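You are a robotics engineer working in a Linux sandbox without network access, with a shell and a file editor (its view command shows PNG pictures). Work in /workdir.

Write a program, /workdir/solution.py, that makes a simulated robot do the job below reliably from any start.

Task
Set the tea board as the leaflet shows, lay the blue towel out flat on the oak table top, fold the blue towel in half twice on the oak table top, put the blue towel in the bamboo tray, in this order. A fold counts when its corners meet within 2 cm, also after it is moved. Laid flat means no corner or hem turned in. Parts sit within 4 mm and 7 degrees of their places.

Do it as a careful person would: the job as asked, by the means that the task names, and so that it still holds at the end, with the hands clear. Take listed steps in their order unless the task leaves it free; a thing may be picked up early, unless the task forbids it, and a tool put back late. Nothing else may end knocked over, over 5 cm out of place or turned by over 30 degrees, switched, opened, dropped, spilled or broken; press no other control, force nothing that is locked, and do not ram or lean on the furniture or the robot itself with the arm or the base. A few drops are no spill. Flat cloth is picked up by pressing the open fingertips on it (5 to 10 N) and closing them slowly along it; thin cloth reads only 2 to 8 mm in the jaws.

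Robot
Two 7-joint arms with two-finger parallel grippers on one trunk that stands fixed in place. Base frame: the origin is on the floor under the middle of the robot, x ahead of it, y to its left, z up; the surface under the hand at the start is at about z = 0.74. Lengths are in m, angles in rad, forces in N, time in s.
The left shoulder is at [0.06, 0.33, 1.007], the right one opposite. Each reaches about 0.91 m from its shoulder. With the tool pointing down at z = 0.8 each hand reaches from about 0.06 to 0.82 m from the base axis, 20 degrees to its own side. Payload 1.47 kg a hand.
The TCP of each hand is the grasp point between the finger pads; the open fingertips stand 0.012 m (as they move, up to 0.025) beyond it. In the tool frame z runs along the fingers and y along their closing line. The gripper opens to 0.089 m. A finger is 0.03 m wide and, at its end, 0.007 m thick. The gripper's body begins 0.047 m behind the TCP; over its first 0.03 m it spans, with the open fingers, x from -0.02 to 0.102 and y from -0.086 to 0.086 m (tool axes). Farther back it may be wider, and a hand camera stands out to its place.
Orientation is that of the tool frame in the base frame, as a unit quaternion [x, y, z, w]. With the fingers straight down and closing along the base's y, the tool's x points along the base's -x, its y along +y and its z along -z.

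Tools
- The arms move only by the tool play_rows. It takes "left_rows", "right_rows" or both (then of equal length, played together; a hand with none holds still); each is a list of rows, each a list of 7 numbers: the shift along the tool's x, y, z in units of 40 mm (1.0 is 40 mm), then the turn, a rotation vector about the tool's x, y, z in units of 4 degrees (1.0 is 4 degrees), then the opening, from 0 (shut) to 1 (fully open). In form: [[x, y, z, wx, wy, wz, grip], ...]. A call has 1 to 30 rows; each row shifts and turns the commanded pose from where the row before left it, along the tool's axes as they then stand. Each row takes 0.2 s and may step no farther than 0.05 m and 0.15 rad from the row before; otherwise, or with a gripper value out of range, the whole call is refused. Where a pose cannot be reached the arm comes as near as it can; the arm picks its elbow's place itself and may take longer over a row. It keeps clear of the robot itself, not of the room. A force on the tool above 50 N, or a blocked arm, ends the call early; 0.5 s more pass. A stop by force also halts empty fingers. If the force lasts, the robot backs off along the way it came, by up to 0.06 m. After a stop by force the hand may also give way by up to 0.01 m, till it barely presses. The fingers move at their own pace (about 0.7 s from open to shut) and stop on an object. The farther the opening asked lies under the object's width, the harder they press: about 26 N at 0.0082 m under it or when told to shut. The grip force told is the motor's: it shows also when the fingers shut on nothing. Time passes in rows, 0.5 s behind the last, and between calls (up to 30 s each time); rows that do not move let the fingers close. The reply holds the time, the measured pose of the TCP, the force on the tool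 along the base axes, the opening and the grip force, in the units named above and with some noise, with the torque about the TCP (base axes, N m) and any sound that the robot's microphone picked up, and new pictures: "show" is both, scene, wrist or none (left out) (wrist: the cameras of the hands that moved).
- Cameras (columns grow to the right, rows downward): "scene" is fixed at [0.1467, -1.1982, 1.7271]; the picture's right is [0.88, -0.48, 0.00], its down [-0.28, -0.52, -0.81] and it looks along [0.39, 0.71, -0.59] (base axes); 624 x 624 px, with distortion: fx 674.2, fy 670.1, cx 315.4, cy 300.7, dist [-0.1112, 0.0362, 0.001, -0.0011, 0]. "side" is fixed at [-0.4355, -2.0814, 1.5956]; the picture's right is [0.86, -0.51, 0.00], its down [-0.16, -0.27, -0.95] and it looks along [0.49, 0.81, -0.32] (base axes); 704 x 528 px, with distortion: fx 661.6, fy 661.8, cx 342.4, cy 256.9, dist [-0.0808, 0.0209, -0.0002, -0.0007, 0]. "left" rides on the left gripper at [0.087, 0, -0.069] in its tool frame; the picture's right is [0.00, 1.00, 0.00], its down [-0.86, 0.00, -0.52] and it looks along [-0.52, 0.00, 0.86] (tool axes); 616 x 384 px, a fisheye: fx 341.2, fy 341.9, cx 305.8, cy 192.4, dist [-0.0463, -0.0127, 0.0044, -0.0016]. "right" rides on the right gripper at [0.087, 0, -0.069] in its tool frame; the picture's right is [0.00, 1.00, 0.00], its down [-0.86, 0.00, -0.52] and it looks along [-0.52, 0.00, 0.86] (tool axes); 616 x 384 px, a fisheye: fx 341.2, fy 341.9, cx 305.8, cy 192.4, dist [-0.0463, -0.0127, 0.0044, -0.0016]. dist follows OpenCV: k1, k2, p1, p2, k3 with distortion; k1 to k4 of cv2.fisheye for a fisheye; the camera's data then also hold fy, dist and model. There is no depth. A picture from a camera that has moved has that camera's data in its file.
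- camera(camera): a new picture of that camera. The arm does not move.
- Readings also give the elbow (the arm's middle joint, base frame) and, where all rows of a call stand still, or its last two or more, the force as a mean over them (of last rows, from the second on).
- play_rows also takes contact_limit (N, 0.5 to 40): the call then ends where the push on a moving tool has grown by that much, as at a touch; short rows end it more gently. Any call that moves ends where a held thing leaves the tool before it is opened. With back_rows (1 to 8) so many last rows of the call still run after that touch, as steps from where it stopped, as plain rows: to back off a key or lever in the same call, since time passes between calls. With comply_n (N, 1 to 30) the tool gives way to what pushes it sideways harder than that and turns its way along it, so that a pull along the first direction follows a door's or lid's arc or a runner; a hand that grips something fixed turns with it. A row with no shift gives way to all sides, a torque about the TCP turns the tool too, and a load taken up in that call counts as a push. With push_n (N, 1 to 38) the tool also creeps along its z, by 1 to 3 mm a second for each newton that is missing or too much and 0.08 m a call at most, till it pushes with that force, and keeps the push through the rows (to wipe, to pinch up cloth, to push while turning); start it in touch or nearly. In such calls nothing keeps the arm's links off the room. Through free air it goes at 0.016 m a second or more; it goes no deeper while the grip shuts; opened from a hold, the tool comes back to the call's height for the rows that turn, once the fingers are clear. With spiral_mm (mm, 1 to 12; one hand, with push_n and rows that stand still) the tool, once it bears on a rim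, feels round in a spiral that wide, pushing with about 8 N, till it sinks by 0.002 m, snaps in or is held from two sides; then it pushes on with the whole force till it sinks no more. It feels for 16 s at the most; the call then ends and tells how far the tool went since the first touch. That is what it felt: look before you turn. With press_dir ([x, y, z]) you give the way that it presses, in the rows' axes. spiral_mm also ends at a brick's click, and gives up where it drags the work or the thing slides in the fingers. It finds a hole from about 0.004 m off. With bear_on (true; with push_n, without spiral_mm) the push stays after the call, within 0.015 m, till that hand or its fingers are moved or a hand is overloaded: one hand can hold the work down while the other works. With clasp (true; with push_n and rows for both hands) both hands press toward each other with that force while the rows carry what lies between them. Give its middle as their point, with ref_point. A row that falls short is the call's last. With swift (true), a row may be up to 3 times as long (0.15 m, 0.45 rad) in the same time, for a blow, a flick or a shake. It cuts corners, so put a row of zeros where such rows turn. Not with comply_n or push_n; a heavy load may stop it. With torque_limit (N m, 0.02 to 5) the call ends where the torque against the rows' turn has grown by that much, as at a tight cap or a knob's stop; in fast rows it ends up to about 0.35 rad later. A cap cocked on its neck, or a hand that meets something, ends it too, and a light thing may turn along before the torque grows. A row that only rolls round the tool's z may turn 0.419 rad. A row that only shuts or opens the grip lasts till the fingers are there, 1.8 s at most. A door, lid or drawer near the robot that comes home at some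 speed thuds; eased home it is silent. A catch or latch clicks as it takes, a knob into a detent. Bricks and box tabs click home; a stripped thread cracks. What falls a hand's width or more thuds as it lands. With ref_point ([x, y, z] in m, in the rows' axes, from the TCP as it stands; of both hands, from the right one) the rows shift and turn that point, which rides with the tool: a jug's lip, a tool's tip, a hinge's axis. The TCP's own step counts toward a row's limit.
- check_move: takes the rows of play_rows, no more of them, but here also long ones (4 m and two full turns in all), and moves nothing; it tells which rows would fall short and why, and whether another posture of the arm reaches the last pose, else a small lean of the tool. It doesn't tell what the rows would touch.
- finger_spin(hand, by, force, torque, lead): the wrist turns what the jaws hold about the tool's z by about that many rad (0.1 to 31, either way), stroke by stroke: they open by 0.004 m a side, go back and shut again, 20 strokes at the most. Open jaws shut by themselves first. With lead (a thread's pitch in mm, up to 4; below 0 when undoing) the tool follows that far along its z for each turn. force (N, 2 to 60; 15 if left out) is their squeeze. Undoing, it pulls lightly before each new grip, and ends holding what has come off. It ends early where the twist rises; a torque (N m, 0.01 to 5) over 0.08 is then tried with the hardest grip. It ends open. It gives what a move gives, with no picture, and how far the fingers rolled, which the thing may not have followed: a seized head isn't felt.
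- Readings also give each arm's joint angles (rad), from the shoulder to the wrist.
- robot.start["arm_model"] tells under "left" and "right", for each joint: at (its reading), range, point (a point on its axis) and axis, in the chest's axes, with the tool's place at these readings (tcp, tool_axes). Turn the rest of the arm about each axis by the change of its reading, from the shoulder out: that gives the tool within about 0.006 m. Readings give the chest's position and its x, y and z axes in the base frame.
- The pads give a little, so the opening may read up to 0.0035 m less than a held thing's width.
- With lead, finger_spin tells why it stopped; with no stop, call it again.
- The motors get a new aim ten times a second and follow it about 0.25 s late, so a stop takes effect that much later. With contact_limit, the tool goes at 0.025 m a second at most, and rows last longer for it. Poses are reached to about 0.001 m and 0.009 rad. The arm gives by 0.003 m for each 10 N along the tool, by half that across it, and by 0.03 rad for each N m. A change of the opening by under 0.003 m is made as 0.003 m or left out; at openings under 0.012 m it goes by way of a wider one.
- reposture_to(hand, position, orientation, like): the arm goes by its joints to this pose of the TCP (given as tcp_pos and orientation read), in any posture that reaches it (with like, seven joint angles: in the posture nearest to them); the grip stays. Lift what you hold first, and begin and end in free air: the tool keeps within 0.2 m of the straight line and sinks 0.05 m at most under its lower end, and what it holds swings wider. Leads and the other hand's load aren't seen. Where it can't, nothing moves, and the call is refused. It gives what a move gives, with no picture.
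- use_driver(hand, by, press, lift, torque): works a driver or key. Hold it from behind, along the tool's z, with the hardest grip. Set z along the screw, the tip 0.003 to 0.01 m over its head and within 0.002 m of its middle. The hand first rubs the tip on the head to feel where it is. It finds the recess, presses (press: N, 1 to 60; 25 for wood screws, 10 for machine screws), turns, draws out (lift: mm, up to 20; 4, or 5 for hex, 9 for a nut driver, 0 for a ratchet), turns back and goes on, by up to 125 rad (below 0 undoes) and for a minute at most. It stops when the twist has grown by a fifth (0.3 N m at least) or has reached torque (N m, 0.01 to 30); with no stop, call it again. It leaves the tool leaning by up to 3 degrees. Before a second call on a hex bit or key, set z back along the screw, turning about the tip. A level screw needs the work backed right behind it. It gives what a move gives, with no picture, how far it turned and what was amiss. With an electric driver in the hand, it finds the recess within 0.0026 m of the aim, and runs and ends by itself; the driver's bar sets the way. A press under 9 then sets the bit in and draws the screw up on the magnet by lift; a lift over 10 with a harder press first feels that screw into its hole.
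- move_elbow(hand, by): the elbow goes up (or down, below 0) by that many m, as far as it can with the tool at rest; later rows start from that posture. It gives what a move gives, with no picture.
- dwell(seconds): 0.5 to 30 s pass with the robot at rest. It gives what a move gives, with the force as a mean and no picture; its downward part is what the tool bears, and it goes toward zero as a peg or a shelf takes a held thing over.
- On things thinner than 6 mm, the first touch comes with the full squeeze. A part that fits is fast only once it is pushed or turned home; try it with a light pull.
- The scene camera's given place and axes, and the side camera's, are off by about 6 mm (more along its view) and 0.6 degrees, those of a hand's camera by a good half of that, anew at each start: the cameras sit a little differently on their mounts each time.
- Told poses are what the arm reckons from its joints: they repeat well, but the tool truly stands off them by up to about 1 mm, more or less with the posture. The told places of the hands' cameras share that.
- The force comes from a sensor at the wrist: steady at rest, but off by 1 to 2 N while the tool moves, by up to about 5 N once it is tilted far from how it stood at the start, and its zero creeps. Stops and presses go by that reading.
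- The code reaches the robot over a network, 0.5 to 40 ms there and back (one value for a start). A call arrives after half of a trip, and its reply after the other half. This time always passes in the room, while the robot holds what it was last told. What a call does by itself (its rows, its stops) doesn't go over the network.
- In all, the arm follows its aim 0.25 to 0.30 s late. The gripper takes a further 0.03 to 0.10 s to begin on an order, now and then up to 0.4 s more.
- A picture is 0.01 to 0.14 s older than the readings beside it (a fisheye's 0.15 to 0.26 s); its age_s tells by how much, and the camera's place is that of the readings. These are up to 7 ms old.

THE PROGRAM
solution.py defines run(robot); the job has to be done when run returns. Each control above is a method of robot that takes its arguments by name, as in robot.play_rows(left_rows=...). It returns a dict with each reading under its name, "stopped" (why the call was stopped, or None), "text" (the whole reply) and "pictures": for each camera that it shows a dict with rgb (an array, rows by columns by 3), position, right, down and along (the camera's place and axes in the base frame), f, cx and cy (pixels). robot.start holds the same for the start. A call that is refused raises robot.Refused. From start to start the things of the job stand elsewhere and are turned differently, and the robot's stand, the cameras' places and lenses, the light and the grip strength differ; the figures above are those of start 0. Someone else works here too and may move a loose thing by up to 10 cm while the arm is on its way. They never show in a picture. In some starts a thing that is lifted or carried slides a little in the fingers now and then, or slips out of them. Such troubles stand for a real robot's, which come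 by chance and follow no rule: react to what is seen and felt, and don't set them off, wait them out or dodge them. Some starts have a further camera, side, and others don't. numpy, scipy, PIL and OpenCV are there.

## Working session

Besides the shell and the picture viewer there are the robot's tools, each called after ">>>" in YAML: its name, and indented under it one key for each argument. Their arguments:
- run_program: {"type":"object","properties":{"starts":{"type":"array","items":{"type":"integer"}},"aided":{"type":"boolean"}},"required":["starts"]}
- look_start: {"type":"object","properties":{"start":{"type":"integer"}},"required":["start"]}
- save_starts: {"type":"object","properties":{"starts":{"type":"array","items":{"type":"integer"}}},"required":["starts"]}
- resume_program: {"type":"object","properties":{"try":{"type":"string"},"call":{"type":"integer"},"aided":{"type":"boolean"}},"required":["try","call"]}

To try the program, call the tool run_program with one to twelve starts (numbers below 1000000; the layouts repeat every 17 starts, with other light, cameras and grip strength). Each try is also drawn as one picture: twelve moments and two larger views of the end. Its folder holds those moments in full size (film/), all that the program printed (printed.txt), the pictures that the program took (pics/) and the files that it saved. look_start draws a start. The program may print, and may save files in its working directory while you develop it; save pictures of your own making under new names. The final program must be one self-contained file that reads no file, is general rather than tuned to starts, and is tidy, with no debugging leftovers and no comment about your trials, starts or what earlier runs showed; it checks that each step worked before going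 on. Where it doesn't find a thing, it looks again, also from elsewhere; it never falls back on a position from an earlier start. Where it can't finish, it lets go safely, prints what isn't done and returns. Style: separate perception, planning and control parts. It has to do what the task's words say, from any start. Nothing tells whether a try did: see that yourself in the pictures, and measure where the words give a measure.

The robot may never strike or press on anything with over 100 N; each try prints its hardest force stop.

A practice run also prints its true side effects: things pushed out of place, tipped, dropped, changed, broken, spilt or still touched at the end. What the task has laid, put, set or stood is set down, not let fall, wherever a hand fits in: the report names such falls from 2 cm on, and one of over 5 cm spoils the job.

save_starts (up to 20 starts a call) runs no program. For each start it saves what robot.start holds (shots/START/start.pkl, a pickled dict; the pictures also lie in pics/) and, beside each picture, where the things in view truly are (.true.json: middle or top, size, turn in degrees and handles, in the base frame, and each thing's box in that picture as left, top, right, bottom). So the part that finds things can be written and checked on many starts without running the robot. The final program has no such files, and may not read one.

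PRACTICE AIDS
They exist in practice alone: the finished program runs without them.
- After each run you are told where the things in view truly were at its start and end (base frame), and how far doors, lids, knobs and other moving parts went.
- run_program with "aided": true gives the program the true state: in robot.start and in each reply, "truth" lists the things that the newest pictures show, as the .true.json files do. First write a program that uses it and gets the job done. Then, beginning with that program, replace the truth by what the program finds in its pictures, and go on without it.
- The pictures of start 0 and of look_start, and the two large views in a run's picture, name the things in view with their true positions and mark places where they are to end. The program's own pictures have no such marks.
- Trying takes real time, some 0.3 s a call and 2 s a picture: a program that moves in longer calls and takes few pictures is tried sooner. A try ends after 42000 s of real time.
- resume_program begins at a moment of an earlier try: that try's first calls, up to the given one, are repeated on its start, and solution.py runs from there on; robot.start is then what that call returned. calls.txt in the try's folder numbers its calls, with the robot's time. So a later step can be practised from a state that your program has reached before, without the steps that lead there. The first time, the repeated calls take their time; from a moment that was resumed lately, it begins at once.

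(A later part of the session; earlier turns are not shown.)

```bash
cd /workdir && cat parts/44_cloth_plan.py
```

```text
# ---------------------------------------------------------------- planning: handling the towel

TIP = finger_reach(0.0)
NEAREST = 0.22              # that a hand on the table should come to its shoulder


@dataclass
class Hold:
    """Where the open fingertips land: to either side of a point, along a way. With a tilt the
    hand leans, so that the finger behind bears too when it lands beside the cloth. With creep it
    moves on while it shuts, so that the finger ahead stays where it is and pins the cloth.
    thickness is the least and the most that the jaws read when they have what is meant."""
    point: np.ndarray
    way: float
    opening: float
    tilt: float = 0.0
    push: float = 7.0
    creep: float = 0.0
    thickness: tuple = (0.0013, MAX_OPENING)

    def pose(self, yaw, z):
        pose = Pose(at(self.point, z), yaw, self.tilt * heading(self.way))
        return pose.shifted(-finger_reach(self.opening) * pose.axes[:, 2])


def edge_hold(point, inward, depth):
    """One finger lands on the table beside the outline, the other at some depth within it."""
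    return Hold(point + (depth - 0.012) / 2 * heading(inward), inward, depth + 0.012, 0.03)


@dataclass
class Lay:
    """A place for cloth of some length, and the way along which the hands drag it there."""
    length: float
    middle: np.ndarray = field(default_factory=lambda: np.zeros(2))
    way: float = 0.0
    merit: float = 0.0

    HELD = 0.028            # of the length, in and beyond the jaws
    SLIDE = 0.075           # how far the lower hem is dragged
    ONWARD = 0.024          # how far the hands go on along the table afterward
    DESCENT = ((0.0, 0.028), (0.028, 0.0), (0.078, -0.012), (0.133, -0.032))    # way made, and the lower hem's height

    def track(self):
        """The way of the fingertips, or of the point between them, with heights over the table.
        It sinks slowly while the lower hem touches down, so that this trails and isn't tucked under."""
        free, last = self.length - self.HELD, self.length / 2 - self.HELD
        stops = [(last - free - self.SLIDE + made, free + height) for made, height in self.DESCENT]
        return np.array([at(self.middle + ahead * heading(self.way), height)
                         for ahead, height in stops + [(last - 0.024, 0.05), (last, 0.014)]])

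    def leans(self):
        return [np.zeros(2)] * len(self.track())

    def lowest(self, hand):
        """How high over the table a hand's fingertips have to stay."""
        return 0.0

    def across(self):
        """From the right hand to the left one."""
        side = left_of(heading(self.way))
        return side if side[1] > 0 else -side

    def ends(self, hand, hands, z):
        """Where one of the hands has its fingertips at first, and at the very last."""
        aside = self.across() * math.copysign(SIDE / 2 - 0.03, SHOULDER[hand][1]) * (len(hands) == 2)
        places = self.track()[[0, -1]]
        return at(places[:, :2] + [aside, aside + self.ONWARD * heading(self.way)], z + places[:, 2].clip(self.lowest(hand)))


@dataclass
class Grasp:
    """Holds for one hand or both, the yaws to take them at, and how far the hands turn afterward."""
    holds: dict
    yaws: dict
    turn: float
    merit: float


class Surroundings:
    """The bare table that the towel may lie on, the things that the hands must keep clear of,
    and the places that a hand has failed to get to."""

    def __init__(self, table, board, tray, clutter, z, barred):
        self.z, self.barred, self.tray = z, barred, tray
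        rim, outs = tray.rim(41)
        self.clutter = np.vstack([clutter] + [at(rim + side * 0.003 * outs, z + TRAY_RIM) for side in (-1, 1)])
        self.inland = table.inland()
        on_board = np.all(abs(turned(MAP_GRID - board.middle[:2], -board.yaw)) < BOARD_SIZE / 2, -1)
        free = table.surface() & (self.inland > 0.005) & ~on_board & (tray.beyond(MAP_GRID) > 0.003)
        self.room = (ndimage.distance_transform_edt(free) - ndimage.distance_transform_edt(~free) - 0.5) * MAP_STEP

    def room_at(self, points):
        """How far points are from anything but bare table."""
        return self.room[map_cells(points)]

    def inland_at(self, points):
        return self.inland[map_cells(points)]

    def is_barred(self, hand, hold):
        """Whether the hand has failed to get there, or might pinch the tray's wall through the cloth."""
        swept = hold.point + np.linspace(-0.5, 0.5, 9)[:, None] * hold.opening * heading(hold.way)
        return (abs(self.tray.beyond(swept)).min() < 0.02
                or any(hand == other and norm(hold.point - place) < 0.02 for other, place in self.barred))


def tips_pose(place, yaw, lean):
    """The pose with the shut fingertips at a place."""
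    pose = Pose(place, yaw, np.asarray(lean))
    return pose.shifted(-TIP * pose.axes[:, 2])


def fingertips_at(hand, place, yaw, lean=(0.0, 0.0)):
    """The same, leaning outward if the arm needs that."""
    outward = unit(place[:2] - SHOULDER[hand][:2])
    for angle in np.arange(0.0, 1.2, 0.05):
        pose = tips_pose(place, yaw, lean + outward * angle)
        if arm_stretch(hand, pose) < EASY_STRETCH + 0.03 * (place[2] < 0.8):
            break
    return pose


def closing_line(pose, way):
    """The level line that a hand's fingers close along, in the sense nearer to a way."""
    line = unit(at(pose.axes[:, 1], 0.0))
    return line * np.sign(line[:2] @ heading(way))


def hand_points(pose, opening):
    """Points all over a hand, as clutter for the other one."""
    shares = np.array(list(itertools.product((0, 0.5, 1), (0, 1), (0, 0.5, 1))))
    local = np.vstack([low + shares * (high - low) for low, high in hand_boxes(opening)])
    return pose.p + np.vstack([local, local * [1, -1, 1]]) @ pose.axes.T


def arms_apart(places):
    """How far the right arm stays to the right of the left hand, and the left arm to the left of the right one."""
    gaps = []
    for hand, side in (("right", 1), ("left", -1)):
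        arm, other = places[hand] - SHOULDER[hand][:2], places[OTHER[hand]] - SHOULDER[hand][:2]
        beyond = other @ unit(arm) > norm(arm)
        gaps.append(norm(other - arm) if beyond else side * other @ left_of(unit(arm)))
    return min(gaps)


def plan_lay(around, hands, lay, width, ways):
    """The lay at its best place and along the best of the ways; or None. With no width, the cloth
    hangs from a tip. It stays over the table all the while, in case it slips."""
    half, along = lay.length / 2, np.linspace(0, 1, 7)[:, None]
    edge = np.array([[half, 0], [half, width / 2], [-half, width / 2], [-half, 0]] if width else
                    [[half, 0], [half, 0.03], [-0.3 * half, 0.11], [-half, 0.02]])
    shape = np.vstack([a + along * (b - a) for a, b in zip(edge, edge[1:])])
    shape = np.vstack([shape, shape * [1, -1], shape * [1, 0]])
    slid = shape[shape[:, 0] < -0.9 * half] - [lay.SLIDE, 0.0]
    middles = MAP_GRID[::2][around.room[::2] > 0.07]

    def merits(way):
        hung = middles[:, None] + turned(slid, way)
        room = np.hstack([around.room_at(middles[:, None] + turned(shape, way)), around.room_at(hung) + 0.03])
        merit = (-10 * np.mean(np.maximum(0.05 - room, 0) ** 2, 1) / 0.05 - 4 * np.maximum(0.008 - room.min(1), 0)
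                 - np.maximum(0.05 - around.inland_at(hung).min(1), 0) - 0.02 * abs(math.sin(way)) * (len(hands) == 2))
        for hand in SHOULDER:
            merit -= 0.5 * (np.linalg.norm(middles - SHOULDER[hand][:2], axis=1) - 0.62).clip(0)
        for hand in hands:
            ends = replace(lay, way=way).ends(hand, hands, 0.0)
            for place, limit in zip(ends, (0.66 - 0.5 * (lay.length - SIDE), 0.67)):
                reach = np.linalg.norm(middles + place[:2] - SHOULDER[hand][:2], axis=1)
                merit -= np.maximum(reach - limit, NEAREST - reach).clip(0) + 0.02 * reach / len(hands)
        return merit

    def hands_fit(placed):
        return all(max(hand_room(fingertips_at(hand, placed.ends(hand, hands, around.z)[1], placed.way + side),
                                 0.04, around.clutter) for side in (-math.pi / 2, math.pi / 2)) > 0.009 for hand in hands)

    table = np.array([merits(way) for way in ways])
    ranked = zip(*np.unravel_index(np.argsort(-table, axis=None)[:3000:6], table.shape))
    return next(filter(hands_fit, (replace(lay, middle=middles[j], way=ways[i], merit=table[i, j]) for i, j in ranked)), None)


def plan_grasp(holds, around, yaws_now, turn=0.0, lay=None):
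    """The best yaws for holds, such that the hands still fit when they have turned by turn and
    stand at the end of the lay. The merit is the least room; None if there is none."""
    def options(hand):
        hold, found = holds[hand], []
        for yaw in wrap(hold.way + math.pi / 2, math.pi) + math.pi * np.arange(-3, 4):
            first = last = hold.pose(yaw, around.z)
            if lay:
                last = fingertips_at(hand, lay.ends(hand, holds, around.z)[1], yaw + turn, lay.leans()[-1])
            if wrist_allows(hand, first) and wrist_allows(hand, last) and not around.is_barred(hand, hold):
                room = min(3 * hand_room(first, hold.opening, around.clutter) - 0.009,
                           3 * hand_room(last, 0.03, around.clutter) - 0.009,
                           FULL_STRETCH - arm_stretch(hand, first), norm(hold.point - SHOULDER[hand][:2]) - NEAREST + 0.02)
                found.append((first, last, room))
        return found

    best = None
    for choice in itertools.product(*map(options, holds)):
        room = min(0.03, *(room for _, _, room in choice))
        if len(choice) == 2:
            opening = max(hold.opening for hold in holds.values())
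            room = min(room, *(hand_room(choice[0][k], opening, hand_points(choice[1][k], opening)) - 0.012 for k in (0, 1)))
        yaws = {hand: first.yaw for hand, (first, _, _) in zip(holds, choice)}
        merit = room - 0.0005 * sum(abs(yaws[hand] - yaws_now[hand]) for hand in holds)
        if room > 0 and (best is None or merit > best.merit):
            best = Grasp(holds, yaws, turn, merit)
    return best


# ---------------------------------------------------------------- planning: spreading the towel

def hold_at(cloth, index, depth):
    return edge_hold(cloth.outline[index], angle_of(cloth.inward[index]), depth)


def corner_holds(cloth, corner, side, depth):
    """Holds on one side of a corner (0 is the counterclockwise one), each with its worth."""
    inward = angle_of(corner.sides[side]) + (math.pi / 2, -math.pi / 2)[side]
    for inset, worth in ((0.022, 1.0), (0.036, 0.7), (0.052, 0.4)):
        distances = np.linalg.norm(cloth.outline - corner.point - (inset + 0.4 * corner.missing) * corner.sides[side], axis=1)
        index = np.argmin(distances)
        if inset < 0.03 or (distances[index] < 0.005 and cloth.inward[index] @ heading(inward) > 0.92):
            yield edge_hold(cloth.outline[index], inward, depth), worth


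def hold_pairs(cloth, depth):
    """Pairs of holds as (worth, hold, hold, whether both are at corners). Hung from the two ends
    of a hem the towel comes flat; from a corner and another place it shows that corner's neighbour."""
    def is_direct(first, last):
        way = cloth.stretch(first, last)
        return len(way) * cloth.PACE < 1.15 * norm(cloth.outline[way[0]] - cloth.outline[way[-1]]) + 0.02

    straight = np.exp(-(ndimage.maximum_filter1d(abs(cloth.bends(7)), 11, mode="wrap") / 0.7) ** 2)
    for a, b in itertools.permutations(cloth.corners, 2):
        apart, direct = norm(a.point - b.point), is_direct(a.index, b.index)
        if 0.14 < apart < SIDE + 0.02:
            worth = a.chance * b.chance * (1.0 if direct else 0.55) * min(1.0, 0.2 + 3 * apart)
            for (first, x), (second, y) in itertools.product(corner_holds(cloth, a, 0, depth), corner_holds(cloth, b, 1, depth)):
                yield worth * x * y, first, second, direct and apart > SIDE - 0.04
    for corner, side in itertools.product(cloth.corners, (0, 1)):
        for index in range(0, len(cloth.outline), 6):
            ends = (corner.index, index) if side == 0 else (index, corner.index)
            way, apart = cloth.stretch(*ends), norm(cloth.outline[index] - corner.point)
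            if 0.14 < apart < SIDE and len(way) < 0.55 * len(cloth.outline):
                on_hem = cloth.hem[way].mean() * cloth.hem[index] * is_direct(*ends)
                worth = (corner.chance * straight[index] * (0.08 + 0.14 * cloth.level[index] + 1.5 * apart * on_hem)
                         * min(1.0, 0.3 / (len(way) * cloth.PACE)))
                for first, x in corner_holds(cloth, corner, side, depth):
                    yield worth * x, first, hold_at(cloth, index, depth), False


def plan_two_hand_spread(cloth, around, yaws_now, depth, turn_over=False):
    """A grasp and a lay that drags the cloth after the hands, with the same face up unless it is to turn over; or None."""
    lays, best, best_worth = {}, None, 0.015
    for worth, a, b, whole_hem in sorted(hold_pairs(cloth, depth), key=lambda pair: -pair[0])[:150]:
        for right, left in ((a, b), (b, a)):
            across = left.point - right.point
            if worth <= best_worth or unit(across)[1] < -0.35 or arms_apart({"left": left.point, "right": right.point}) < 0.115:
                continue
            way = 0.0 if ((cloth.middle - right.point) @ left_of(across) > 0) != turn_over else math.pi
            if (way, whole_hem) not in lays:
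                lays[way, whole_hem] = plan_lay(around, list(SHOULDER), Lay(SIDE if whole_hem else SIDE + 0.04), SIDE,
                                                way + np.radians(np.arange(-20, 21, 5)))
            lay = lays[way, whole_hem]
            if lay is None:
                continue
            turn = wrap(angle_of(lay.across()) - angle_of(across))
            grasp = plan_grasp({"right": right, "left": left}, around, yaws_now, turn, lay)
            merit = grasp and worth * (0.85 + 5 * grasp.merit) * (1 - 0.1 * abs(turn)) * math.exp(2 * lay.merit)
            if grasp and merit > best_worth:
                best, best_worth = (grasp, lay), merit
    return best


def plan_turn(hand, hold, facing, lay, around, yaws_now):
    """A grasp for one hand, which then turns what faces one way into the way of the lay; or None."""
    turn = wrap(lay.way - facing)
    grasps = [plan_grasp({hand: hold}, around, yaws_now, choice, lay) for choice in (turn, turn - math.copysign(2 * math.pi, turn))]
    return max(filter(None, grasps), key=lambda grasp: grasp.merit - 0.003 * abs(grasp.turn), default=None)


def best_plan(plans):
    return max((plan for plan in plans if plan[0]), default=None,
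               key=lambda plan: plan[0].merit + plan[1].merit - 0.004 * abs(plan[0].turn))


def plan_tip_lay(around, hand):
    return plan_lay(around, [hand], Lay(1.3 * SIDE), 0.0, np.radians(np.arange(0, 360, 15)))


def plan_hanging(holds, around, yaws_now, middle):
    """A grasp for one hand at the worthiest hold that it can take, and a lay; or None."""
    lays = {hand: plan_tip_lay(around, hand) for hand in SHOULDER}
    for _, hold in sorted(holds, key=lambda entry: -entry[0]):
        plan = best_plan((plan_turn(hand, hold, angle_of(hold.point - middle), lay, around, yaws_now), lay)
                         for hand, lay in lays.items() if lay)
        if plan:
            return plan
    return None


def plan_one_hand_spread(cloth, around, yaws_now, depth):
    """Like plan_two_hand_spread, for one hand: hung from one tip, all of the cloth comes loose."""
    holds = [(worth * (0.2 + corner.chance + max(0.0, corner.sides[0] @ corner.sides[1])), hold)
             for corner in cloth.corners for side in (0, 1) for hold, worth in corner_holds(cloth, corner, side, depth)]
    holds += [(0.1 * cloth.level[index], hold_at(cloth, index, depth)) for index in range(0, len(cloth.outline), 12)]
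    return plan_hanging(holds, around, yaws_now, cloth.middle)


def plan_unfold(open_side, cloth, around, yaws_now, opening):
    """The same for a towel that lies in layers, which are thought to be loose toward open_side.
    A small pinch on top of them takes only the uppermost."""
    holds = [(unit(corner.point - cloth.middle) @ heading(open_side),
              Hold(corner.point + 0.042 * unit(corner.sides.sum(0)), angle_of(side), opening))
             for corner in cloth.corners for side in corner.sides]
    holds += [(-1.0, Hold(cloth.middle + 0.01 * way, angle_of(way), opening)) for way in spokes(6)]
    return plan_hanging(holds, around, yaws_now, cloth.middle)


def corner_strokes(frame, leeway):
    """Strokes out along the diagonal at the corners that look short."""
    inwards = [unit(frame.corners.mean(0) - corner) for corner in frame.corners]
    return [Hold(corner + max(0.048, 2 * gap + 0.004) * inward, angle_of(inward), 0.08)
            for corner, inward, gap in zip(frame.corners, inwards, frame.gaps) if gap > leeway]


def hem_strokes(cloth, way, leeway):
    """Strokes across the hem that faces a way, where that looks short; the shortest place first."""
    found = []
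    for share in np.linspace(0.15, 0.85, 8):
        near, far = cloth.frame.between(cloth.frame.facing(way), share)
        line = near + np.linspace(-0.015, 0.03, 46)[:, None] * unit(far - near)
        point = line[np.argmax(cloth.at(cloth.mask * 1.0, line) > 0.5)]
        found.append((SIDE - norm(far - point) - 0.004 * abs(share - 0.5), Hold(point, angle_of(far - near), 0.05)))
    return [stroke for short, stroke in sorted(found, key=lambda entry: -entry[0]) if short > leeway]


def plan_stroke(stroke, around, yaws_now):
    grasps = [plan_grasp({hand: stroke}, around, yaws_now) for hand in SHOULDER]
    return max(filter(None, grasps), default=None,
               key=lambda grasp: grasp.merit - 0.05 * norm(stroke.point - SHOULDER[next(iter(grasp.holds))][:2]))


# ---------------------------------------------------------------- planning: folding and stowing
# For the first fold the towel's middle line is pinched up, so that the halves hang side by side. They are
# laid down with one end on the tray's rim, where a finger gets under both layers to turn that end over.

@dataclass
class Wall:
    """A place on a side of the tray: its outer foot, and a way from there into the tray."""
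    foot: np.ndarray
    way: float

    def places(self, *stops):
        """Places by how far they are past the wall and over the table."""
        return np.array([at(self.foot + past * heading(self.way), height) for past, height in stops])


def tray_walls(tray):
    return [Wall(tray.middle - (TRAY_HALF + 0.0025) * heading(way), way) for way in tray.yaw + np.arange(4) * math.pi / 2]


def wall_toward(tray, place):
    return max(tray_walls(tray), key=lambda wall: heading(wall.way) @ (tray.middle - place))


@dataclass
class FoldLay(Lay):
    """The lay of the first fold, along a wall. The fingers point back along the cloth at its end,
    and all the way if the arms would be cramped otherwise."""
    wall: Wall = None
    first_lean: float = 0.0

    OVER = 0.024            # how far the towel's end lies past the wall
    ONWARD = 0.0
    DESCENT = ((0.0, 0.045), (0.02, 0.022), (0.055, 0.009), (0.085, 0.0), (0.12, -0.013), (0.147, -0.034))
    LEANS = (0.0, 0.0, 0.0, 0.0, 0.0, 0.12, 0.42, 0.6)

    def leans(self):
        return [-max(lean, self.first_lean) * heading(self.way) for lean in self.LEANS]

    def rim_hand(self):
        return "left" if self.across() @ heading(self.wall.way) > 0 else "right"

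    def lowest(self, hand):
        return (TRAY_RIM + 0.017) * (hand == self.rim_hand())


@dataclass
class Flip(Wall):
    """The second fold. The once folded towel lies along the way, from far before the wall to over past it."""
    far: float
    over: float
    sway: tuple = (0.0, 0.0)
    yaw: float = 0.0
    last_lean: float = 0.7

    LEAN, OPENING = 0.7, 0.06           # of the hand as it scoops
    INSET, SWAY = 0.048, 0.0            # of the hand from the open edge
    OVERSHOOT = 0.011                   # the upper half falls short by some of this when it is let go, and when it is moved

    def scoop_poses(self, z):
        """The hand's way down into the tray, under the towel's end and up with it; and its pose once it has shut."""
        def pose(tip, opening):
            leaning = Pose(tip + z * UP, self.yaw, -self.LEAN * heading(self.way))
            across = at(-heading(self.way) * math.cos(self.LEAN), math.sin(self.LEAN))
            return leaning.shifted(opening / 2 * across - finger_reach(opening) * leaning.axes[:, 2])

        tips = self.places((self.over + 0.042, 0.07), (self.over + 0.029, 0.022), (self.over + 0.027, 0.0105),
                           (0.021, 0.0105), (0.012, 0.019), (0.005, 0.029))
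        return [pose(tip, self.OPENING) for tip in tips], pose(tips[-1], 0.004)

    def arc(self):
        """The fingertips' way over to the far end, and the hand's leans on it."""
        end = self.over - 0.005 - self.far - self.OVERSHOOT
        stops = ((0.234, 0.065), (0.197, 0.1), (0.145, 0.115), (0.088, 0.105), (0.036, 0.07), (0.007, 0.04), (0.0, 0.025))
        leans = [-0.55, -0.25] + [share * self.last_lean for share in (0.15, 0.65, 0.93, 1.0, 1.0)]
        places = self.places(*[(end + short, height) for short, height in stops])
        return places + at(np.outer((0, 0, 0, 0.5, 1, 1, 0), self.sway), 0.0), [lean * heading(self.way) for lean in leans]

    def fitted(self, hand, around):
        """With the yaw and the greatest last lean that leave the hand room and the arm reach; and the least of those."""
        def room(flip):
            (way, leans), first = flip.arc(), flip.scoop_poses(around.z)[0][0]
            poses = [first] + [tips_pose(place + around.z * UP, flip.yaw, lean) for place, lean in zip(way, leans)]
            away = poses[-1].shifted(at(-0.03 * heading(self.way), 0.018))
            if not all(wrist_allows(hand, pose) for pose in poses):
                return -1.0
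            return min(hand_room(away, 0.03, around.clutter), *(FULL_STRETCH - arm_stretch(hand, pose) for pose in poses))

        flips = [replace(self, yaw=yaw, last_lean=lean) for lean in (0.7, 0.6, 0.5, 0.4, 0.25)
                 for yaw in wrap(self.way + math.pi / 2, math.pi) + math.pi * np.arange(-2, 3)]
        best = max(flips, key=lambda flip: min(room(flip), 0.008) + 0.002 * flip.last_lean)
        return best, room(best)


def plan_fold_lay(around):
    """The best lay for the first fold that leads away from the robot."""
    def rated(wall, way, shift):
        foot = wall.foot + shift * heading(way)
        lay = FoldLay(SIDE / 2, foot + (FoldLay.OVER - SIDE / 2) * heading(wall.way), way, wall=wall)
        lying = foot + turned(plane_grid((FoldLay.OVER - SIDE, -SIDE / 4), (-0.03, SIDE / 4 + 0.001), SIDE / 12), wall.way)
        first, last = np.transpose([[norm((end - SHOULDER[hand])[:2]) for end in lay.ends(hand, SHOULDER, 0.0)] for hand in SHOULDER])
        flip, room = Flip(foot - (SIDE / 4 - Flip.INSET) * heading(way), wall.way,
                          SIDE - FoldLay.OVER, FoldLay.OVER).fitted(lay.rim_hand(), around)
        lacks = (around.room_at(lying).min() - 0.012, around.room_at(lying - lay.SLIDE * heading(way)).min() + 0.01,
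                 room - 0.008, 0.7 - last.max(), 0.2 * (first.min() - 0.18))
        return replace(lay, merit=4 * np.minimum(lacks, 0).sum() + 0.04 * flip.last_lean - 0.2 * abs(shift - 0.025),
                       first_lean=float(np.clip((NEAREST + 0.02 - first.min()) / 0.25, 0.0, 0.4)))

    return max((rated(wall, wall.way + side, shift) for wall in tray_walls(around.tray) for side in (-math.pi / 2, math.pi / 2)
                for shift in np.arange(-0.005, 0.046, 0.01) if math.cos(wall.way + side) > 0.6), key=lambda lay: lay.merit)


def plan_first_fold(cloth, around, yaws_now):
    """A grasp on both ends of a middle line of the flat towel, and a lay; or None."""
    lay, plans = plan_fold_lay(around), []
    for edge in (0, 1):
        lines = [cloth.frame.between(edge, share) for share in (0.085, 0.915)]
        right, left = sorted((Hold(cloth.halfway(a, b), angle_of(b - a), 0.044, thickness=(0.0013, 0.0085))
                              for a, b in lines), key=lambda hold: hold.point[1])
        if arms_apart({"left": left.point, "right": right.point}) > 0.13:
            turn = wrap(angle_of(lay.across()) - angle_of(left.point - right.point))
            plans.append((plan_grasp({"right": right, "left": left}, around, yaws_now, turn, lay), lay))
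    return best_plan(plans)


def plan_second_fold(cloth, hand, open_side, around):
    """The flip for a once folded towel; None unless one end of it lies a little way past a wall.
    The hand takes that end near the open side, where the layers would droop apart."""
    wall = wall_toward(around.tray, cloth.middle)
    share = 0.5 + math.copysign(0.5 - 2 * Flip.INSET / SIDE, math.sin(open_side - wall.way))
    near, far = cloth.frame.between(cloth.frame.facing(wall.way), share)
    near = cloth.view.slide_to(at(near, around.z + 0.004), around.z + TRAY_RIM + 0.005)[:2]
    way = angle_of(near - far)
    over = (near - wall.foot) @ heading(wall.way) / max(math.cos(way - wall.way), 0.1)
    foot = near - over * heading(way)
    if not (0.009 < over < 0.05 and norm(foot - wall.foot) < 0.07 and abs(wrap(way - wall.way)) < 0.3):
        return None
    flip, room = Flip(foot, way, norm(foot - far), over, Flip.SWAY * heading(open_side)).fitted(hand, around)
    return flip if room > 0 else None


class TrayLay(Lay):
    """The lay that draws the folded towel over a wall, into the middle of the tray."""
    ONWARD = 0.0

    def track(self):
        last = self.length / 2 - self.HELD
        stops = ((-TRAY_HALF - 0.038, 0.04), (-TRAY_HALF + 0.018, 0.042), (last - 0.035, 0.034), (last, TRAY_FLOOR + 0.008))
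        return Wall(self.middle, self.way).places(*stops)


def plan_stowing(cloth, hand, fold, around, yaws_now):
    """A grasp on the towel's second fold, which faces a way, and a lay; or None.
    One finger pins all four layers while the other pushes the fold up against it."""
    nose, tail = cloth.frame.between(cloth.frame.facing(fold), 0.5)
    hold = Hold(nose + 0.0175 * unit(tail - nose), angle_of(tail - nose), 0.049,
                tilt=0.086, push=14.0, creep=0.0185, thickness=(0.0045, 0.02))
    lay = TrayLay(SIDE / 2, around.tray.middle, wall_toward(around.tray, cloth.middle).way)
    grasp = plan_grasp({hand: hold}, around, yaws_now, wrap(lay.way - angle_of(nose - tail)), lay)
    return grasp and (grasp, lay)
```

```bash
cd /workdir && cat parts/75_cloth_hands.py parts/80_towel.py
```

```text
# ---------------------------------------------------------------- control: hands on the towel

class ClothHands:
    """Pinches the towel with one hand or two, moves it by the fingertips and lets go of it."""

    EMPTY = 0.0007          # jaws that close to less than this hold nothing
    TWO_LAYERS = 0.0022
    ASIDE = 0.22            # how far outward a hand waits that has nothing to do

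    def __init__(self, station):
        self.station, self.arms, self.z = station, station.arms, station.z
        self.hands = []

    def tips(self, hand):
        pose = self.arms.pose(hand)
        return pose.p + TIP * pose.axes[:, 2]

    def middle(self):
        return np.mean([self.tips(hand) for hand in self.hands], axis=0)

    def yaws(self):
        return {hand: self.arms.pose(hand).yaw for hand in SHOULDER}

    def holding(self):
        return [hand for hand in self.hands if self.arms.opening(hand) > self.EMPTY]

    def approach(self, grasp, shut=False):
        """Brings the hands over their holds; a hand that has none gets out of the way."""
        poses = {hand: hold.pose(grasp.yaws[hand], self.z).shifted(0.07 * UP) for hand, hold in grasp.holds.items()}
        openings = {hand: 0.0 if shut else hold.opening for hand, hold in grasp.holds.items()}
        if len(poses) == 1:
            other = OTHER[next(iter(poses))]
            return self.station.travel({**poses, other: self.station.home(other, self.ASIDE)}, openings, rest=1, ceiling=0.15)
        across = poses["left"].p - poses["right"].p
        more = unit(across) * max(0.0, 0.26 - norm(across)) / 2 + 0.055 * UP
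        wide = {"left": poses["left"].shifted(more), "right": poses["right"].shifted(more * [-1, -1, 1])}
        return self.station.travel(wide, openings, ceiling=0.15) and \
            self.arms.move({hand: [within_reach(hand, pose)] for hand, pose in poses.items()}, speed=0.15, rest=1)

    def touch_down(self, poses):
        """Lowers the hands to poses in which the fingertips would be on the table; False if something is in the way."""
        self.hands = list(poses)
        if not self.arms.move({hand: [pose.shifted(0.028 * UP)] for hand, pose in poses.items()}, speed=0.12):
            return False
        self.arms.move({hand: [pose.shifted(0.004 * UP)] for hand, pose in poses.items()}, speed=0.025, contact_limit=8)
        return all(self.arms.pose(hand).p[2] < pose.p[2] + 0.018 for hand, pose in poses.items())

    def pinch(self, grasp):
        """Presses the open fingertips down and shuts them slowly; True if every hand has what it should."""
        if not self.touch_down({hand: hold.pose(grasp.yaws[hand], self.z) for hand, hold in grasp.holds.items()}):
            return False
        hold = max(grasp.holds.values(), key=lambda hold: hold.opening)
        rows = round(hold.opening / 0.0068 + hold.creep / 0.006)
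        self.arms.jaws(dict.fromkeys(self.hands, 0.0), rows=rows, before=6, after=1, push_n=hold.push,
                       shifts={hand: at(each.creep * heading(each.way), 0.0) for hand, each in grasp.holds.items()})
        self.seen("pressed")
        if hold.push > 7:
            self.arms.jaws(dict.fromkeys(self.hands, 0.0), rows=3, after=1, shifts=dict.fromkeys(self.hands, 0.0004 * hold.push * UP))
        least, most = hold.thickness
        return all(least < self.arms.opening(hand) < most and self.tips(hand)[2] < self.z + 0.018 for hand in self.hands)

    def scoop(self, hand, flip):
        """Slips the lower finger under the end that rests on a wall, and shuts the upper one on it."""
        self.hands = [hand]
        poses, shut = flip.scoop_poses(self.z)
        return (self.arms.go(hand, poses[1], speed=0.08) and self.arms.go(hand, *poses[2:], speed=0.025, contact_limit=6)
                and self.arms.jaws({hand: 0.0}, rows=7, after=2, shifts={hand: shut.p - poses[-1].p})
                and self.arms.opening(hand) > self.TWO_LAYERS)

    def smooth(self, grasp):
        """Presses the shut fingertips on the cloth and opens them, which draws out a crease."""
        (hand, hold), = grasp.holds.items()
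        if self.touch_down({hand: replace(hold, opening=0.0).pose(grasp.yaws[hand], self.z)}):
            self.arms.jaws({hand: hold.opening}, rows=round(hold.opening / 0.008), before=3, after=1, push_n=5)
        self.lift_off()

    def carry(self, way, turns=None, leans=None, slack=0.0, speed=0.2, lowest=lambda hand: 0.0, **options):
        """Takes the point between the fingertips along a way; turns and leans, if given, are the
        hands' at each stop. True if it got there with the cloth in all hands."""
        paths, way = {}, np.array(way)
        for hand in self.hands:
            offset, yaw = (self.tips(hand) - self.middle())[:2], self.arms.pose(hand).yaw
            places = at(way, way[:, 2].clip(self.z + lowest(hand)))
            paths[hand] = [fingertips_at(hand, place + at(turned(offset - slack / 2 * unit(offset), turn), 0.0), yaw + turn, lean)
                           for place, turn, lean in zip(places, turns or [0.0] * len(way), leans or [(0, 0)] * len(way))]
        return self.arms.move(paths, speed=speed, **options) and self.holding() == self.hands

    def stretch(self, most):
        """Draws the hands apart until the cloth is taut."""
        apart = norm(self.tips("left") - self.tips("right"))
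        if apart < most - 0.004:
            self.carry([self.middle()], slack=apart - most, speed=0.014, contact_limit=2.5)

    def hang(self, lay, turn, speed):
        """Lifts the cloth and turns it on the way to the start of the lay."""
        start, first = self.middle(), lay.track()[0] + self.z * UP
        high = at(lay.middle if lay.length > 0.75 * SIDE else start, first[2])
        rise = [start + 0.04 * UP, at((2 * start + high) / 3, self.z + 0.62 * (high[2] - self.z)), high]
        shares = (0.25, 0.5, 0.75, 1.0)
        return self.carry(rise + [high + share * (first - high) for share in shares],
                          [0, 0, 0] + [share * turn for share in shares], [(0, 0)] * 3 + [share * lay.leans()[0] for share in shares],
                          slack=0.003, speed=speed, rest=2)

    def lay_down(self, lay, speed):
        return self.carry(lay.track() + self.z * UP, leans=lay.leans(), slack=0.004, speed=speed, lowest=lay.lowest, rest=1)

    def tip_over(self, way):
        """Lets go of an edge that was dragged along a way, and flattens it where it was held."""
        if not self.carry([at(self.middle()[:2] + 0.005 * heading(way), self.z + 0.006)], speed=0.03):
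            return False
        poses = {hand: self.arms.pose(hand).shifted((self.z - self.tips(hand)[2]) * UP) for hand in self.hands}
        self.arms.jaws(dict.fromkeys(self.hands, 0.03), rows=2)
        self.across(poses, way, (0.0, 0.028), (0.018, 0.028), speed=0.1)
        self.across(poses, way, (0.018, 0.028), openings=dict.fromkeys(self.hands, 0.0), rest=1)
        self.seen("released")
        if self.holding():
            return False
        self.flatten(poses, way)
        return True

    def smooth_hem(self, grasp):
        (hand, hold), = grasp.holds.items()
        poses, self.hands = {hand: fingertips_at(hand, at(hold.point, self.z), grasp.yaws[hand])}, [hand]
        self.across(poses, hold.way + math.pi, (0.018, 0.028), speed=0.1)
        self.flatten(poses, hold.way + math.pi)

    def flatten(self, poses, way):
        """An edge that was pinched stands curled, and would be tucked under if pressed as it is.
        So the shut fingertips tip it inward first, and then draw it flat along a way."""
        self.across(poses, way, (0.017, 0.021), (-0.01, 0.006), speed=0.035, rest=1)
        self.arms.jaws(dict.fromkeys(self.hands, 0.0), rows=4, before=3, push_n=4,
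                       shifts={hand: 0.022 * closing_line(pose, way) for hand, pose in poses.items()})
        self.lift_off()
        self.seen("flat")

    def across(self, poses, way, *stops, **options):
        """Moves the hands across an edge, through stops that lie out from the poses and over them."""
        self.arms.move({hand: [pose.shifted(out * closing_line(pose, way) + height * UP) for out, height in stops]
                        for hand, pose in poses.items()}, **options)

    def seen(self, tag):
        pass

    def lift_off(self):
        self.arms.move({hand: [self.arms.pose(hand).shifted(0.06 * UP)] for hand in self.hands}, speed=0.1)

    def turn_over(self, flip):
        poses = [tips_pose(place + self.z * UP, flip.yaw, lean) for place, lean in zip(*flip.arc())]
        return self.arms.go(self.hands[0], *poses, speed=0.1, rest=1) and self.holding() == self.hands

    def draw(self, lay, turn):
        """Draws the held towel along a lay without lifting all of it, and turns it on the first stretch."""
        first, way = at(self.middle()[:2] + 0.016 * heading(lay.way - turn), 0.012), lay.track()
        return self.carry(np.vstack([first, way]) + self.z * UP, [0.0] + [turn] * len(way), speed=0.08, rest=1)

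    def set_down(self, place):
        """Brings held cloth down on the table as it comes, as near to a place as the arms allow."""
        for share in (1.0, 0.5, 0.0):
            here = self.middle()
            over = here + share * (at(place, min(here[2], self.z + 0.22)) - here)
            if here[2] > self.z + 0.035 and self.holding():
                self.hands = self.holding()
                self.carry([over, at(over, self.z + 0.025)], speed=0.12)

    def let_go(self, way=None):
        """Opens the jaws and lifts them, drawing them off the cloth along a way."""
        away = np.zeros(2) if way is None else heading(way)
        self.arms.jaws(dict.fromkeys(self.hands, 0.05 if way is None else 0.03), rows=2)
        poses = {hand: self.arms.pose(hand) for hand in self.hands}
        self.arms.move({hand: [fingertips_at(hand, self.tips(hand) + by, pose.yaw, pose.lean)
                               for by in (at(0.03 * away, 0.018), at(0.035 * away, 0.07))]
                        for hand, pose in poses.items()}, speed=0.1)
        self.hands = []

# ---------------------------------------------------------------- the job: the towel

class Towel:
    """Spreads the towel, folds it twice and lays it in the tray. The right hand does the looking."""

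    LOOKOUTS = ((0.42, 0.16), (0.4, -0.2), (0.3, 0.2), (0.55, 0.1), (0.45, -0.45))
    PATIENCE = 70           # how often the towel is taken up before it is folded as it lies
    STROKES = 5             # at most, after each lay

    def __init__(self, station, tea):
        self.station, self.arms, self.tea, self.z = station, station.arms, tea, station.z
        self.hands = ClothHands(station)
        self.cloth = self.tray = self.around = None
        self.place = tea.towel[:, :2].mean(0) if len(tea.towel) else np.array(self.LOOKOUTS[0])
        self.barred = []            # hands and the places that they have failed to get to
        self.folder = "left"        # the hand that makes the second fold
        self.fold = 0.0             # the way that the last fold faces
        self.open_side = 0.0        # and the way that the towel's own corners lie in the folded towel
        self.curled = None          # the way that the hem faces that was held last
        self.takes = self.misses = 0

    def run(self):
        self.look()
        while True:
            self.spread()
            if self.fold_once() and self.fold_again() and self.stow():
                return
            if self.takes >= self.PATIENCE:
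                raise Unfinished("the towel is not folded in the tray")
            self.loosen()

    def leeway(self, least):
        """What the checks let pass; it doubles over the last third of the patience."""
        return least * np.interp(self.takes / self.PATIENCE, (0.67, 1.0), (1.0, 2.0))

    # -- looking

    def view_of(self, place):
        """A picture from high over a place, with the left hand out of it."""
        out = place - SHOULDER["right"][:2]
        slope = 1.6 * max(0.0, norm(out) - 0.72)
        pose = looking_at(at(place - 0.07 * unit(out), self.z), 0.45, angle_of(out) - math.pi, 0.6 + slope)
        aside = np.array([0.36, np.clip(place[1] + 0.36, 0.45, 0.65), self.z + 0.28])
        self.station.travel({"right": pose, "left": Pose(aside, allowed_yaw("left", aside, self.arms.pose("left").yaw))},
                            {"right": MAX_OPENING}, rest=2, ceiling=0.15)
        view = self.station.view("right")
        self.station.table.add(view, self.z)
        return view

    def find_tray(self):
        for place in ([] if self.tray is None else [self.tray.middle]) + [np.array(place) for place in self.LOOKOUTS]:
            found = find_tray(self.view_of(place), self.z)
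            if found:
                self.tray = found
                return
        raise Unfinished("the tray was not found")

    def look(self, height=0.0):
        """Finds the towel, whose edges are at some height; the tray and the free room are brought up to date as well."""
        lookouts = iter(self.LOOKOUTS)
        for _ in range(len(self.LOOKOUTS) + 3):
            view = self.view_of(self.place)
            cloth = Cloth(view, self.z + height, self.place)
            moved, self.place = norm(cloth.middle - self.place), cloth.middle
            if cloth.whole or (cloth.found and moved < 0.02):
                break
            if not cloth.found:
                self.place = np.array(next(lookouts, self.LOOKOUTS[0]))
        if not cloth.found:
            raise Unfinished("the towel was not found")
        fit = self.tray and fit_tray(view, self.tray, self.z)
        if not fit or fit.quality < 0.6 or norm(fit.middle - self.tray.middle) > 0.008:
            self.tray = find_tray(view, self.z) or self.tray
        if self.tray is None:
            self.find_tray()
        self.station.table.add_under(cloth.grid[cloth.mask][::5])
        self.tea.towel = np.zeros((0, 3))
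        self.cloth = cloth
        self.around = Surroundings(self.station.table, self.tea.board, self.tray, self.tea.clutter(), self.z, self.barred)

    def still_there(self, grasp):
        """Whether a hand, over its hold, sees the towel where it was. Only the right camera's seat is known well."""
        hand = max(grasp.holds)
        radius, leeway = (0.14, 0.008) if self.cloth.frame and self.cloth.area > 0.4 * SIDE ** 2 else (0.06, 0.018)
        moved = self.cloth.moved(self.station.view(hand), grasp.holds[hand].point, radius, self.z)
        print("    moved", hand, round(moved * 1000, 1), round(leeway * 1000))
        return moved < max(leeway, 0.014 * (hand == "left")) + 0.003 * self.misses

    # -- handling

    def take(self, grasp):
        """Pinches the towel; if that fails, looks at it again."""
        self.takes += 1
        if not self.hands.approach(grasp):
            self.barred += [(hand, hold.point) for hand, hold in grasp.holds.items()]
        elif self.still_there(grasp):
            if self.hands.pinch(grasp):
                self.misses, self.barred = 0, []
                return True
            self.hands.let_go()
        self.misses += 1
        self.look()
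        return False

    def hang_and_lay(self, grasp, lay, speed):
        """Lays the held towel down, still holding it. True if it went as planned."""
        hands = self.hands
        if not hands.hang(lay, grasp.turn, speed):
            return False
        if len(hands.hands) == 2:
            hands.stretch(SIDE - 0.02)
        return hands.holding() == hands.hands and hands.lay_down(lay, speed)

    def put_down(self, lay):
        """Lets go of the towel, after bringing it down on the table if it is not there yet."""
        hands = self.hands
        if len(hands.holding()) == 1 < len(hands.hands):
            hands.hands = hands.holding()
            empty = OTHER[hands.hands[0]]
            self.station.travel({empty: self.station.home(empty, hands.ASIDE)})
            if hands.middle()[2] > self.z + 0.2:
                lay = plan_tip_lay(self.around, hands.hands[0]) or lay
                hands.lay_down(lay, 0.2)
        hands.set_down(lay.middle)
        self.place = lay.middle
        hands.let_go(lay.way)

    def lay_anew(self, *planners):
        """Hangs the towel up and lays it down as the first planner that finds a way says."""
        depth = 0.036 + 0.012 * (self.misses % 3)
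        plan = next(filter(None, (planner(self.cloth, self.around, self.hands.yaws(), depth) for planner in planners)), None)
        if plan is None:
            raise Unfinished("the towel lies where it cannot be taken")
        grasp, lay = plan
        if not self.take(grasp):
            return False
        self.place, self.curled = lay.middle, lay.way
        self.open_side += 2.0
        if not (self.hang_and_lay(grasp, lay, speed=0.2) and self.hands.tip_over(lay.way)):
            self.put_down(lay)
        self.look()
        return True

    def smooth(self, leeway, done):
        """Makes one stroke, as that may shift the towel; False if there is none left to make."""
        strokes = [(self.hands.smooth_hem, stroke) for stroke in hem_strokes(self.cloth, self.curled, leeway)] if self.curled is not None else []
        strokes += [(self.hands.smooth, stroke) for stroke in corner_strokes(self.cloth.frame, leeway)]
        for make, stroke in strokes:
            fresh = all(make != other or norm(stroke.point - self.cloth.middle - place) > 0.03 for other, place in done)
            grasp = fresh and plan_stroke(stroke, self.around, self.hands.yaws())
            if grasp and self.hands.approach(grasp, shut=True):
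                done.append((make, stroke.point - self.cloth.middle))
                make(grasp)
                self.look()
                return True
        return False

    # -- the steps

    def spread(self):
        """Lays the towel anew until it lies open, then smooths it. Where that gets no further,
        it is turned over, which shows what is tucked under, or hung from one tip."""
        best, stalled, strokes = 0.0, 0, []
        while not self.cloth.is_flat(self.leeway(0.0075)):
            cloth = self.cloth
            if cloth.is_open(0.026) and len(strokes) < self.STROKES and self.smooth(self.leeway(0.0075), strokes):
                continue
            if self.takes >= self.PATIENCE:
                raise Unfinished("the towel did not come flat")
            if not self.misses:
                stalled = 0 if cloth.area > best + 0.004 else stalled + 1
                best = max(best, cloth.area)
            planners = [partial(plan_two_hand_spread, turn_over=stalled == 3), plan_one_hand_spread,
                        partial(plan_unfold, self.open_side)]
            if stalled >= np.interp(cloth.area / SIDE ** 2, (0.7, 0.9), (2, 6)) or self.misses >= 3:
                planners.insert(0, planners[1 if cloth.area > 0.55 * SIDE ** 2 or self.takes % 2 else 2])
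                best, stalled = 0.0, 0
            if self.lay_anew(*planners):
                strokes = []

    def loosen(self):
        """Undoes a fold that is not good enough, or moves an open towel that could not be folded where it lay."""
        unfold = partial(plan_unfold, self.open_side)
        for _ in range(3):
            if self.lay_anew(plan_two_hand_spread if self.cloth.is_open() else unfold, plan_one_hand_spread, unfold):
                return

    def fold_once(self):
        for _ in range(3):
            plan = self.cloth.is_open() and plan_first_fold(self.cloth, self.around, self.hands.yaws())
            if plan and self.take(plan[0]):
                grasp, lay = plan
                done = self.hang_and_lay(grasp, lay, speed=0.11)
                self.put_down(lay)
                self.folder, self.fold, self.open_side = lay.rim_hand(), lay.way, lay.way + math.pi
                self.look(0.002)
                return done and self.is_folded(SIDE, SIDE / 2, 0.012)
        return False

    def fold_again(self):
        hands, hand = self.hands, self.folder
        for _ in range(3):
            flip = self.is_folded(SIDE, SIDE / 2, 0.014) and plan_second_fold(self.cloth, hand, self.open_side, self.around)
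            if not flip:
                return False
            if self.come_to_scoop(hand, flip):
                if hands.scoop(hand, flip):
                    done = hands.turn_over(flip)
                    hands.set_down(flip.places((SIDE / 4 - flip.far, 0.0))[0, :2])
                    self.place = self.cloth.middle - SIDE / 4 * heading(flip.way)
                    hands.let_go(flip.way + math.pi)
                    self.fold, self.open_side = flip.way, angle_of(-heading(flip.way) - heading(self.fold))
                    self.look(0.006)
                    return done and self.is_folded(SIDE / 2, SIDE / 2, 0.011)
                hands.let_go(flip.way)
            self.look(0.002)
        return False

    def come_to_scoop(self, hand, flip):
        """Brings a hand over the tray. True if the towel is still where it was then."""
        over, other = flip.scoop_poses(self.z)[0][0], OTHER[hand]
        return (self.station.travel({hand: over}, {hand: flip.OPENING}, rest=1, ceiling=0.15)
                and self.cloth.moved(self.station.view("right"), flip.foot, 0.1, self.z) < 0.006
                and self.station.travel({other: self.station.home(other, self.hands.ASIDE)}))

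    def stow(self):
        hands = self.hands
        for _ in range(3):
            plan = self.is_folded(SIDE / 2, SIDE / 2, 0.014) and plan_stowing(self.cloth, self.folder, self.fold, self.around, hands.yaws())
            if plan and self.take(plan[0]):
                grasp, lay = plan
                done = hands.draw(lay, grasp.turn)
                hands.let_go()
                self.place, self.open_side = self.tray.middle, self.open_side + grasp.turn
                self.look(TRAY_FLOOR + 0.006)
                return done and self.is_folded(SIDE / 2, SIDE / 2, 0.011) and self.tray.beyond(self.cloth.outline).max() < 0
        return False

    def is_folded(self, length, width, leeway):
        return self.cloth.misfit(length, width) < self.leeway(leeway)
```

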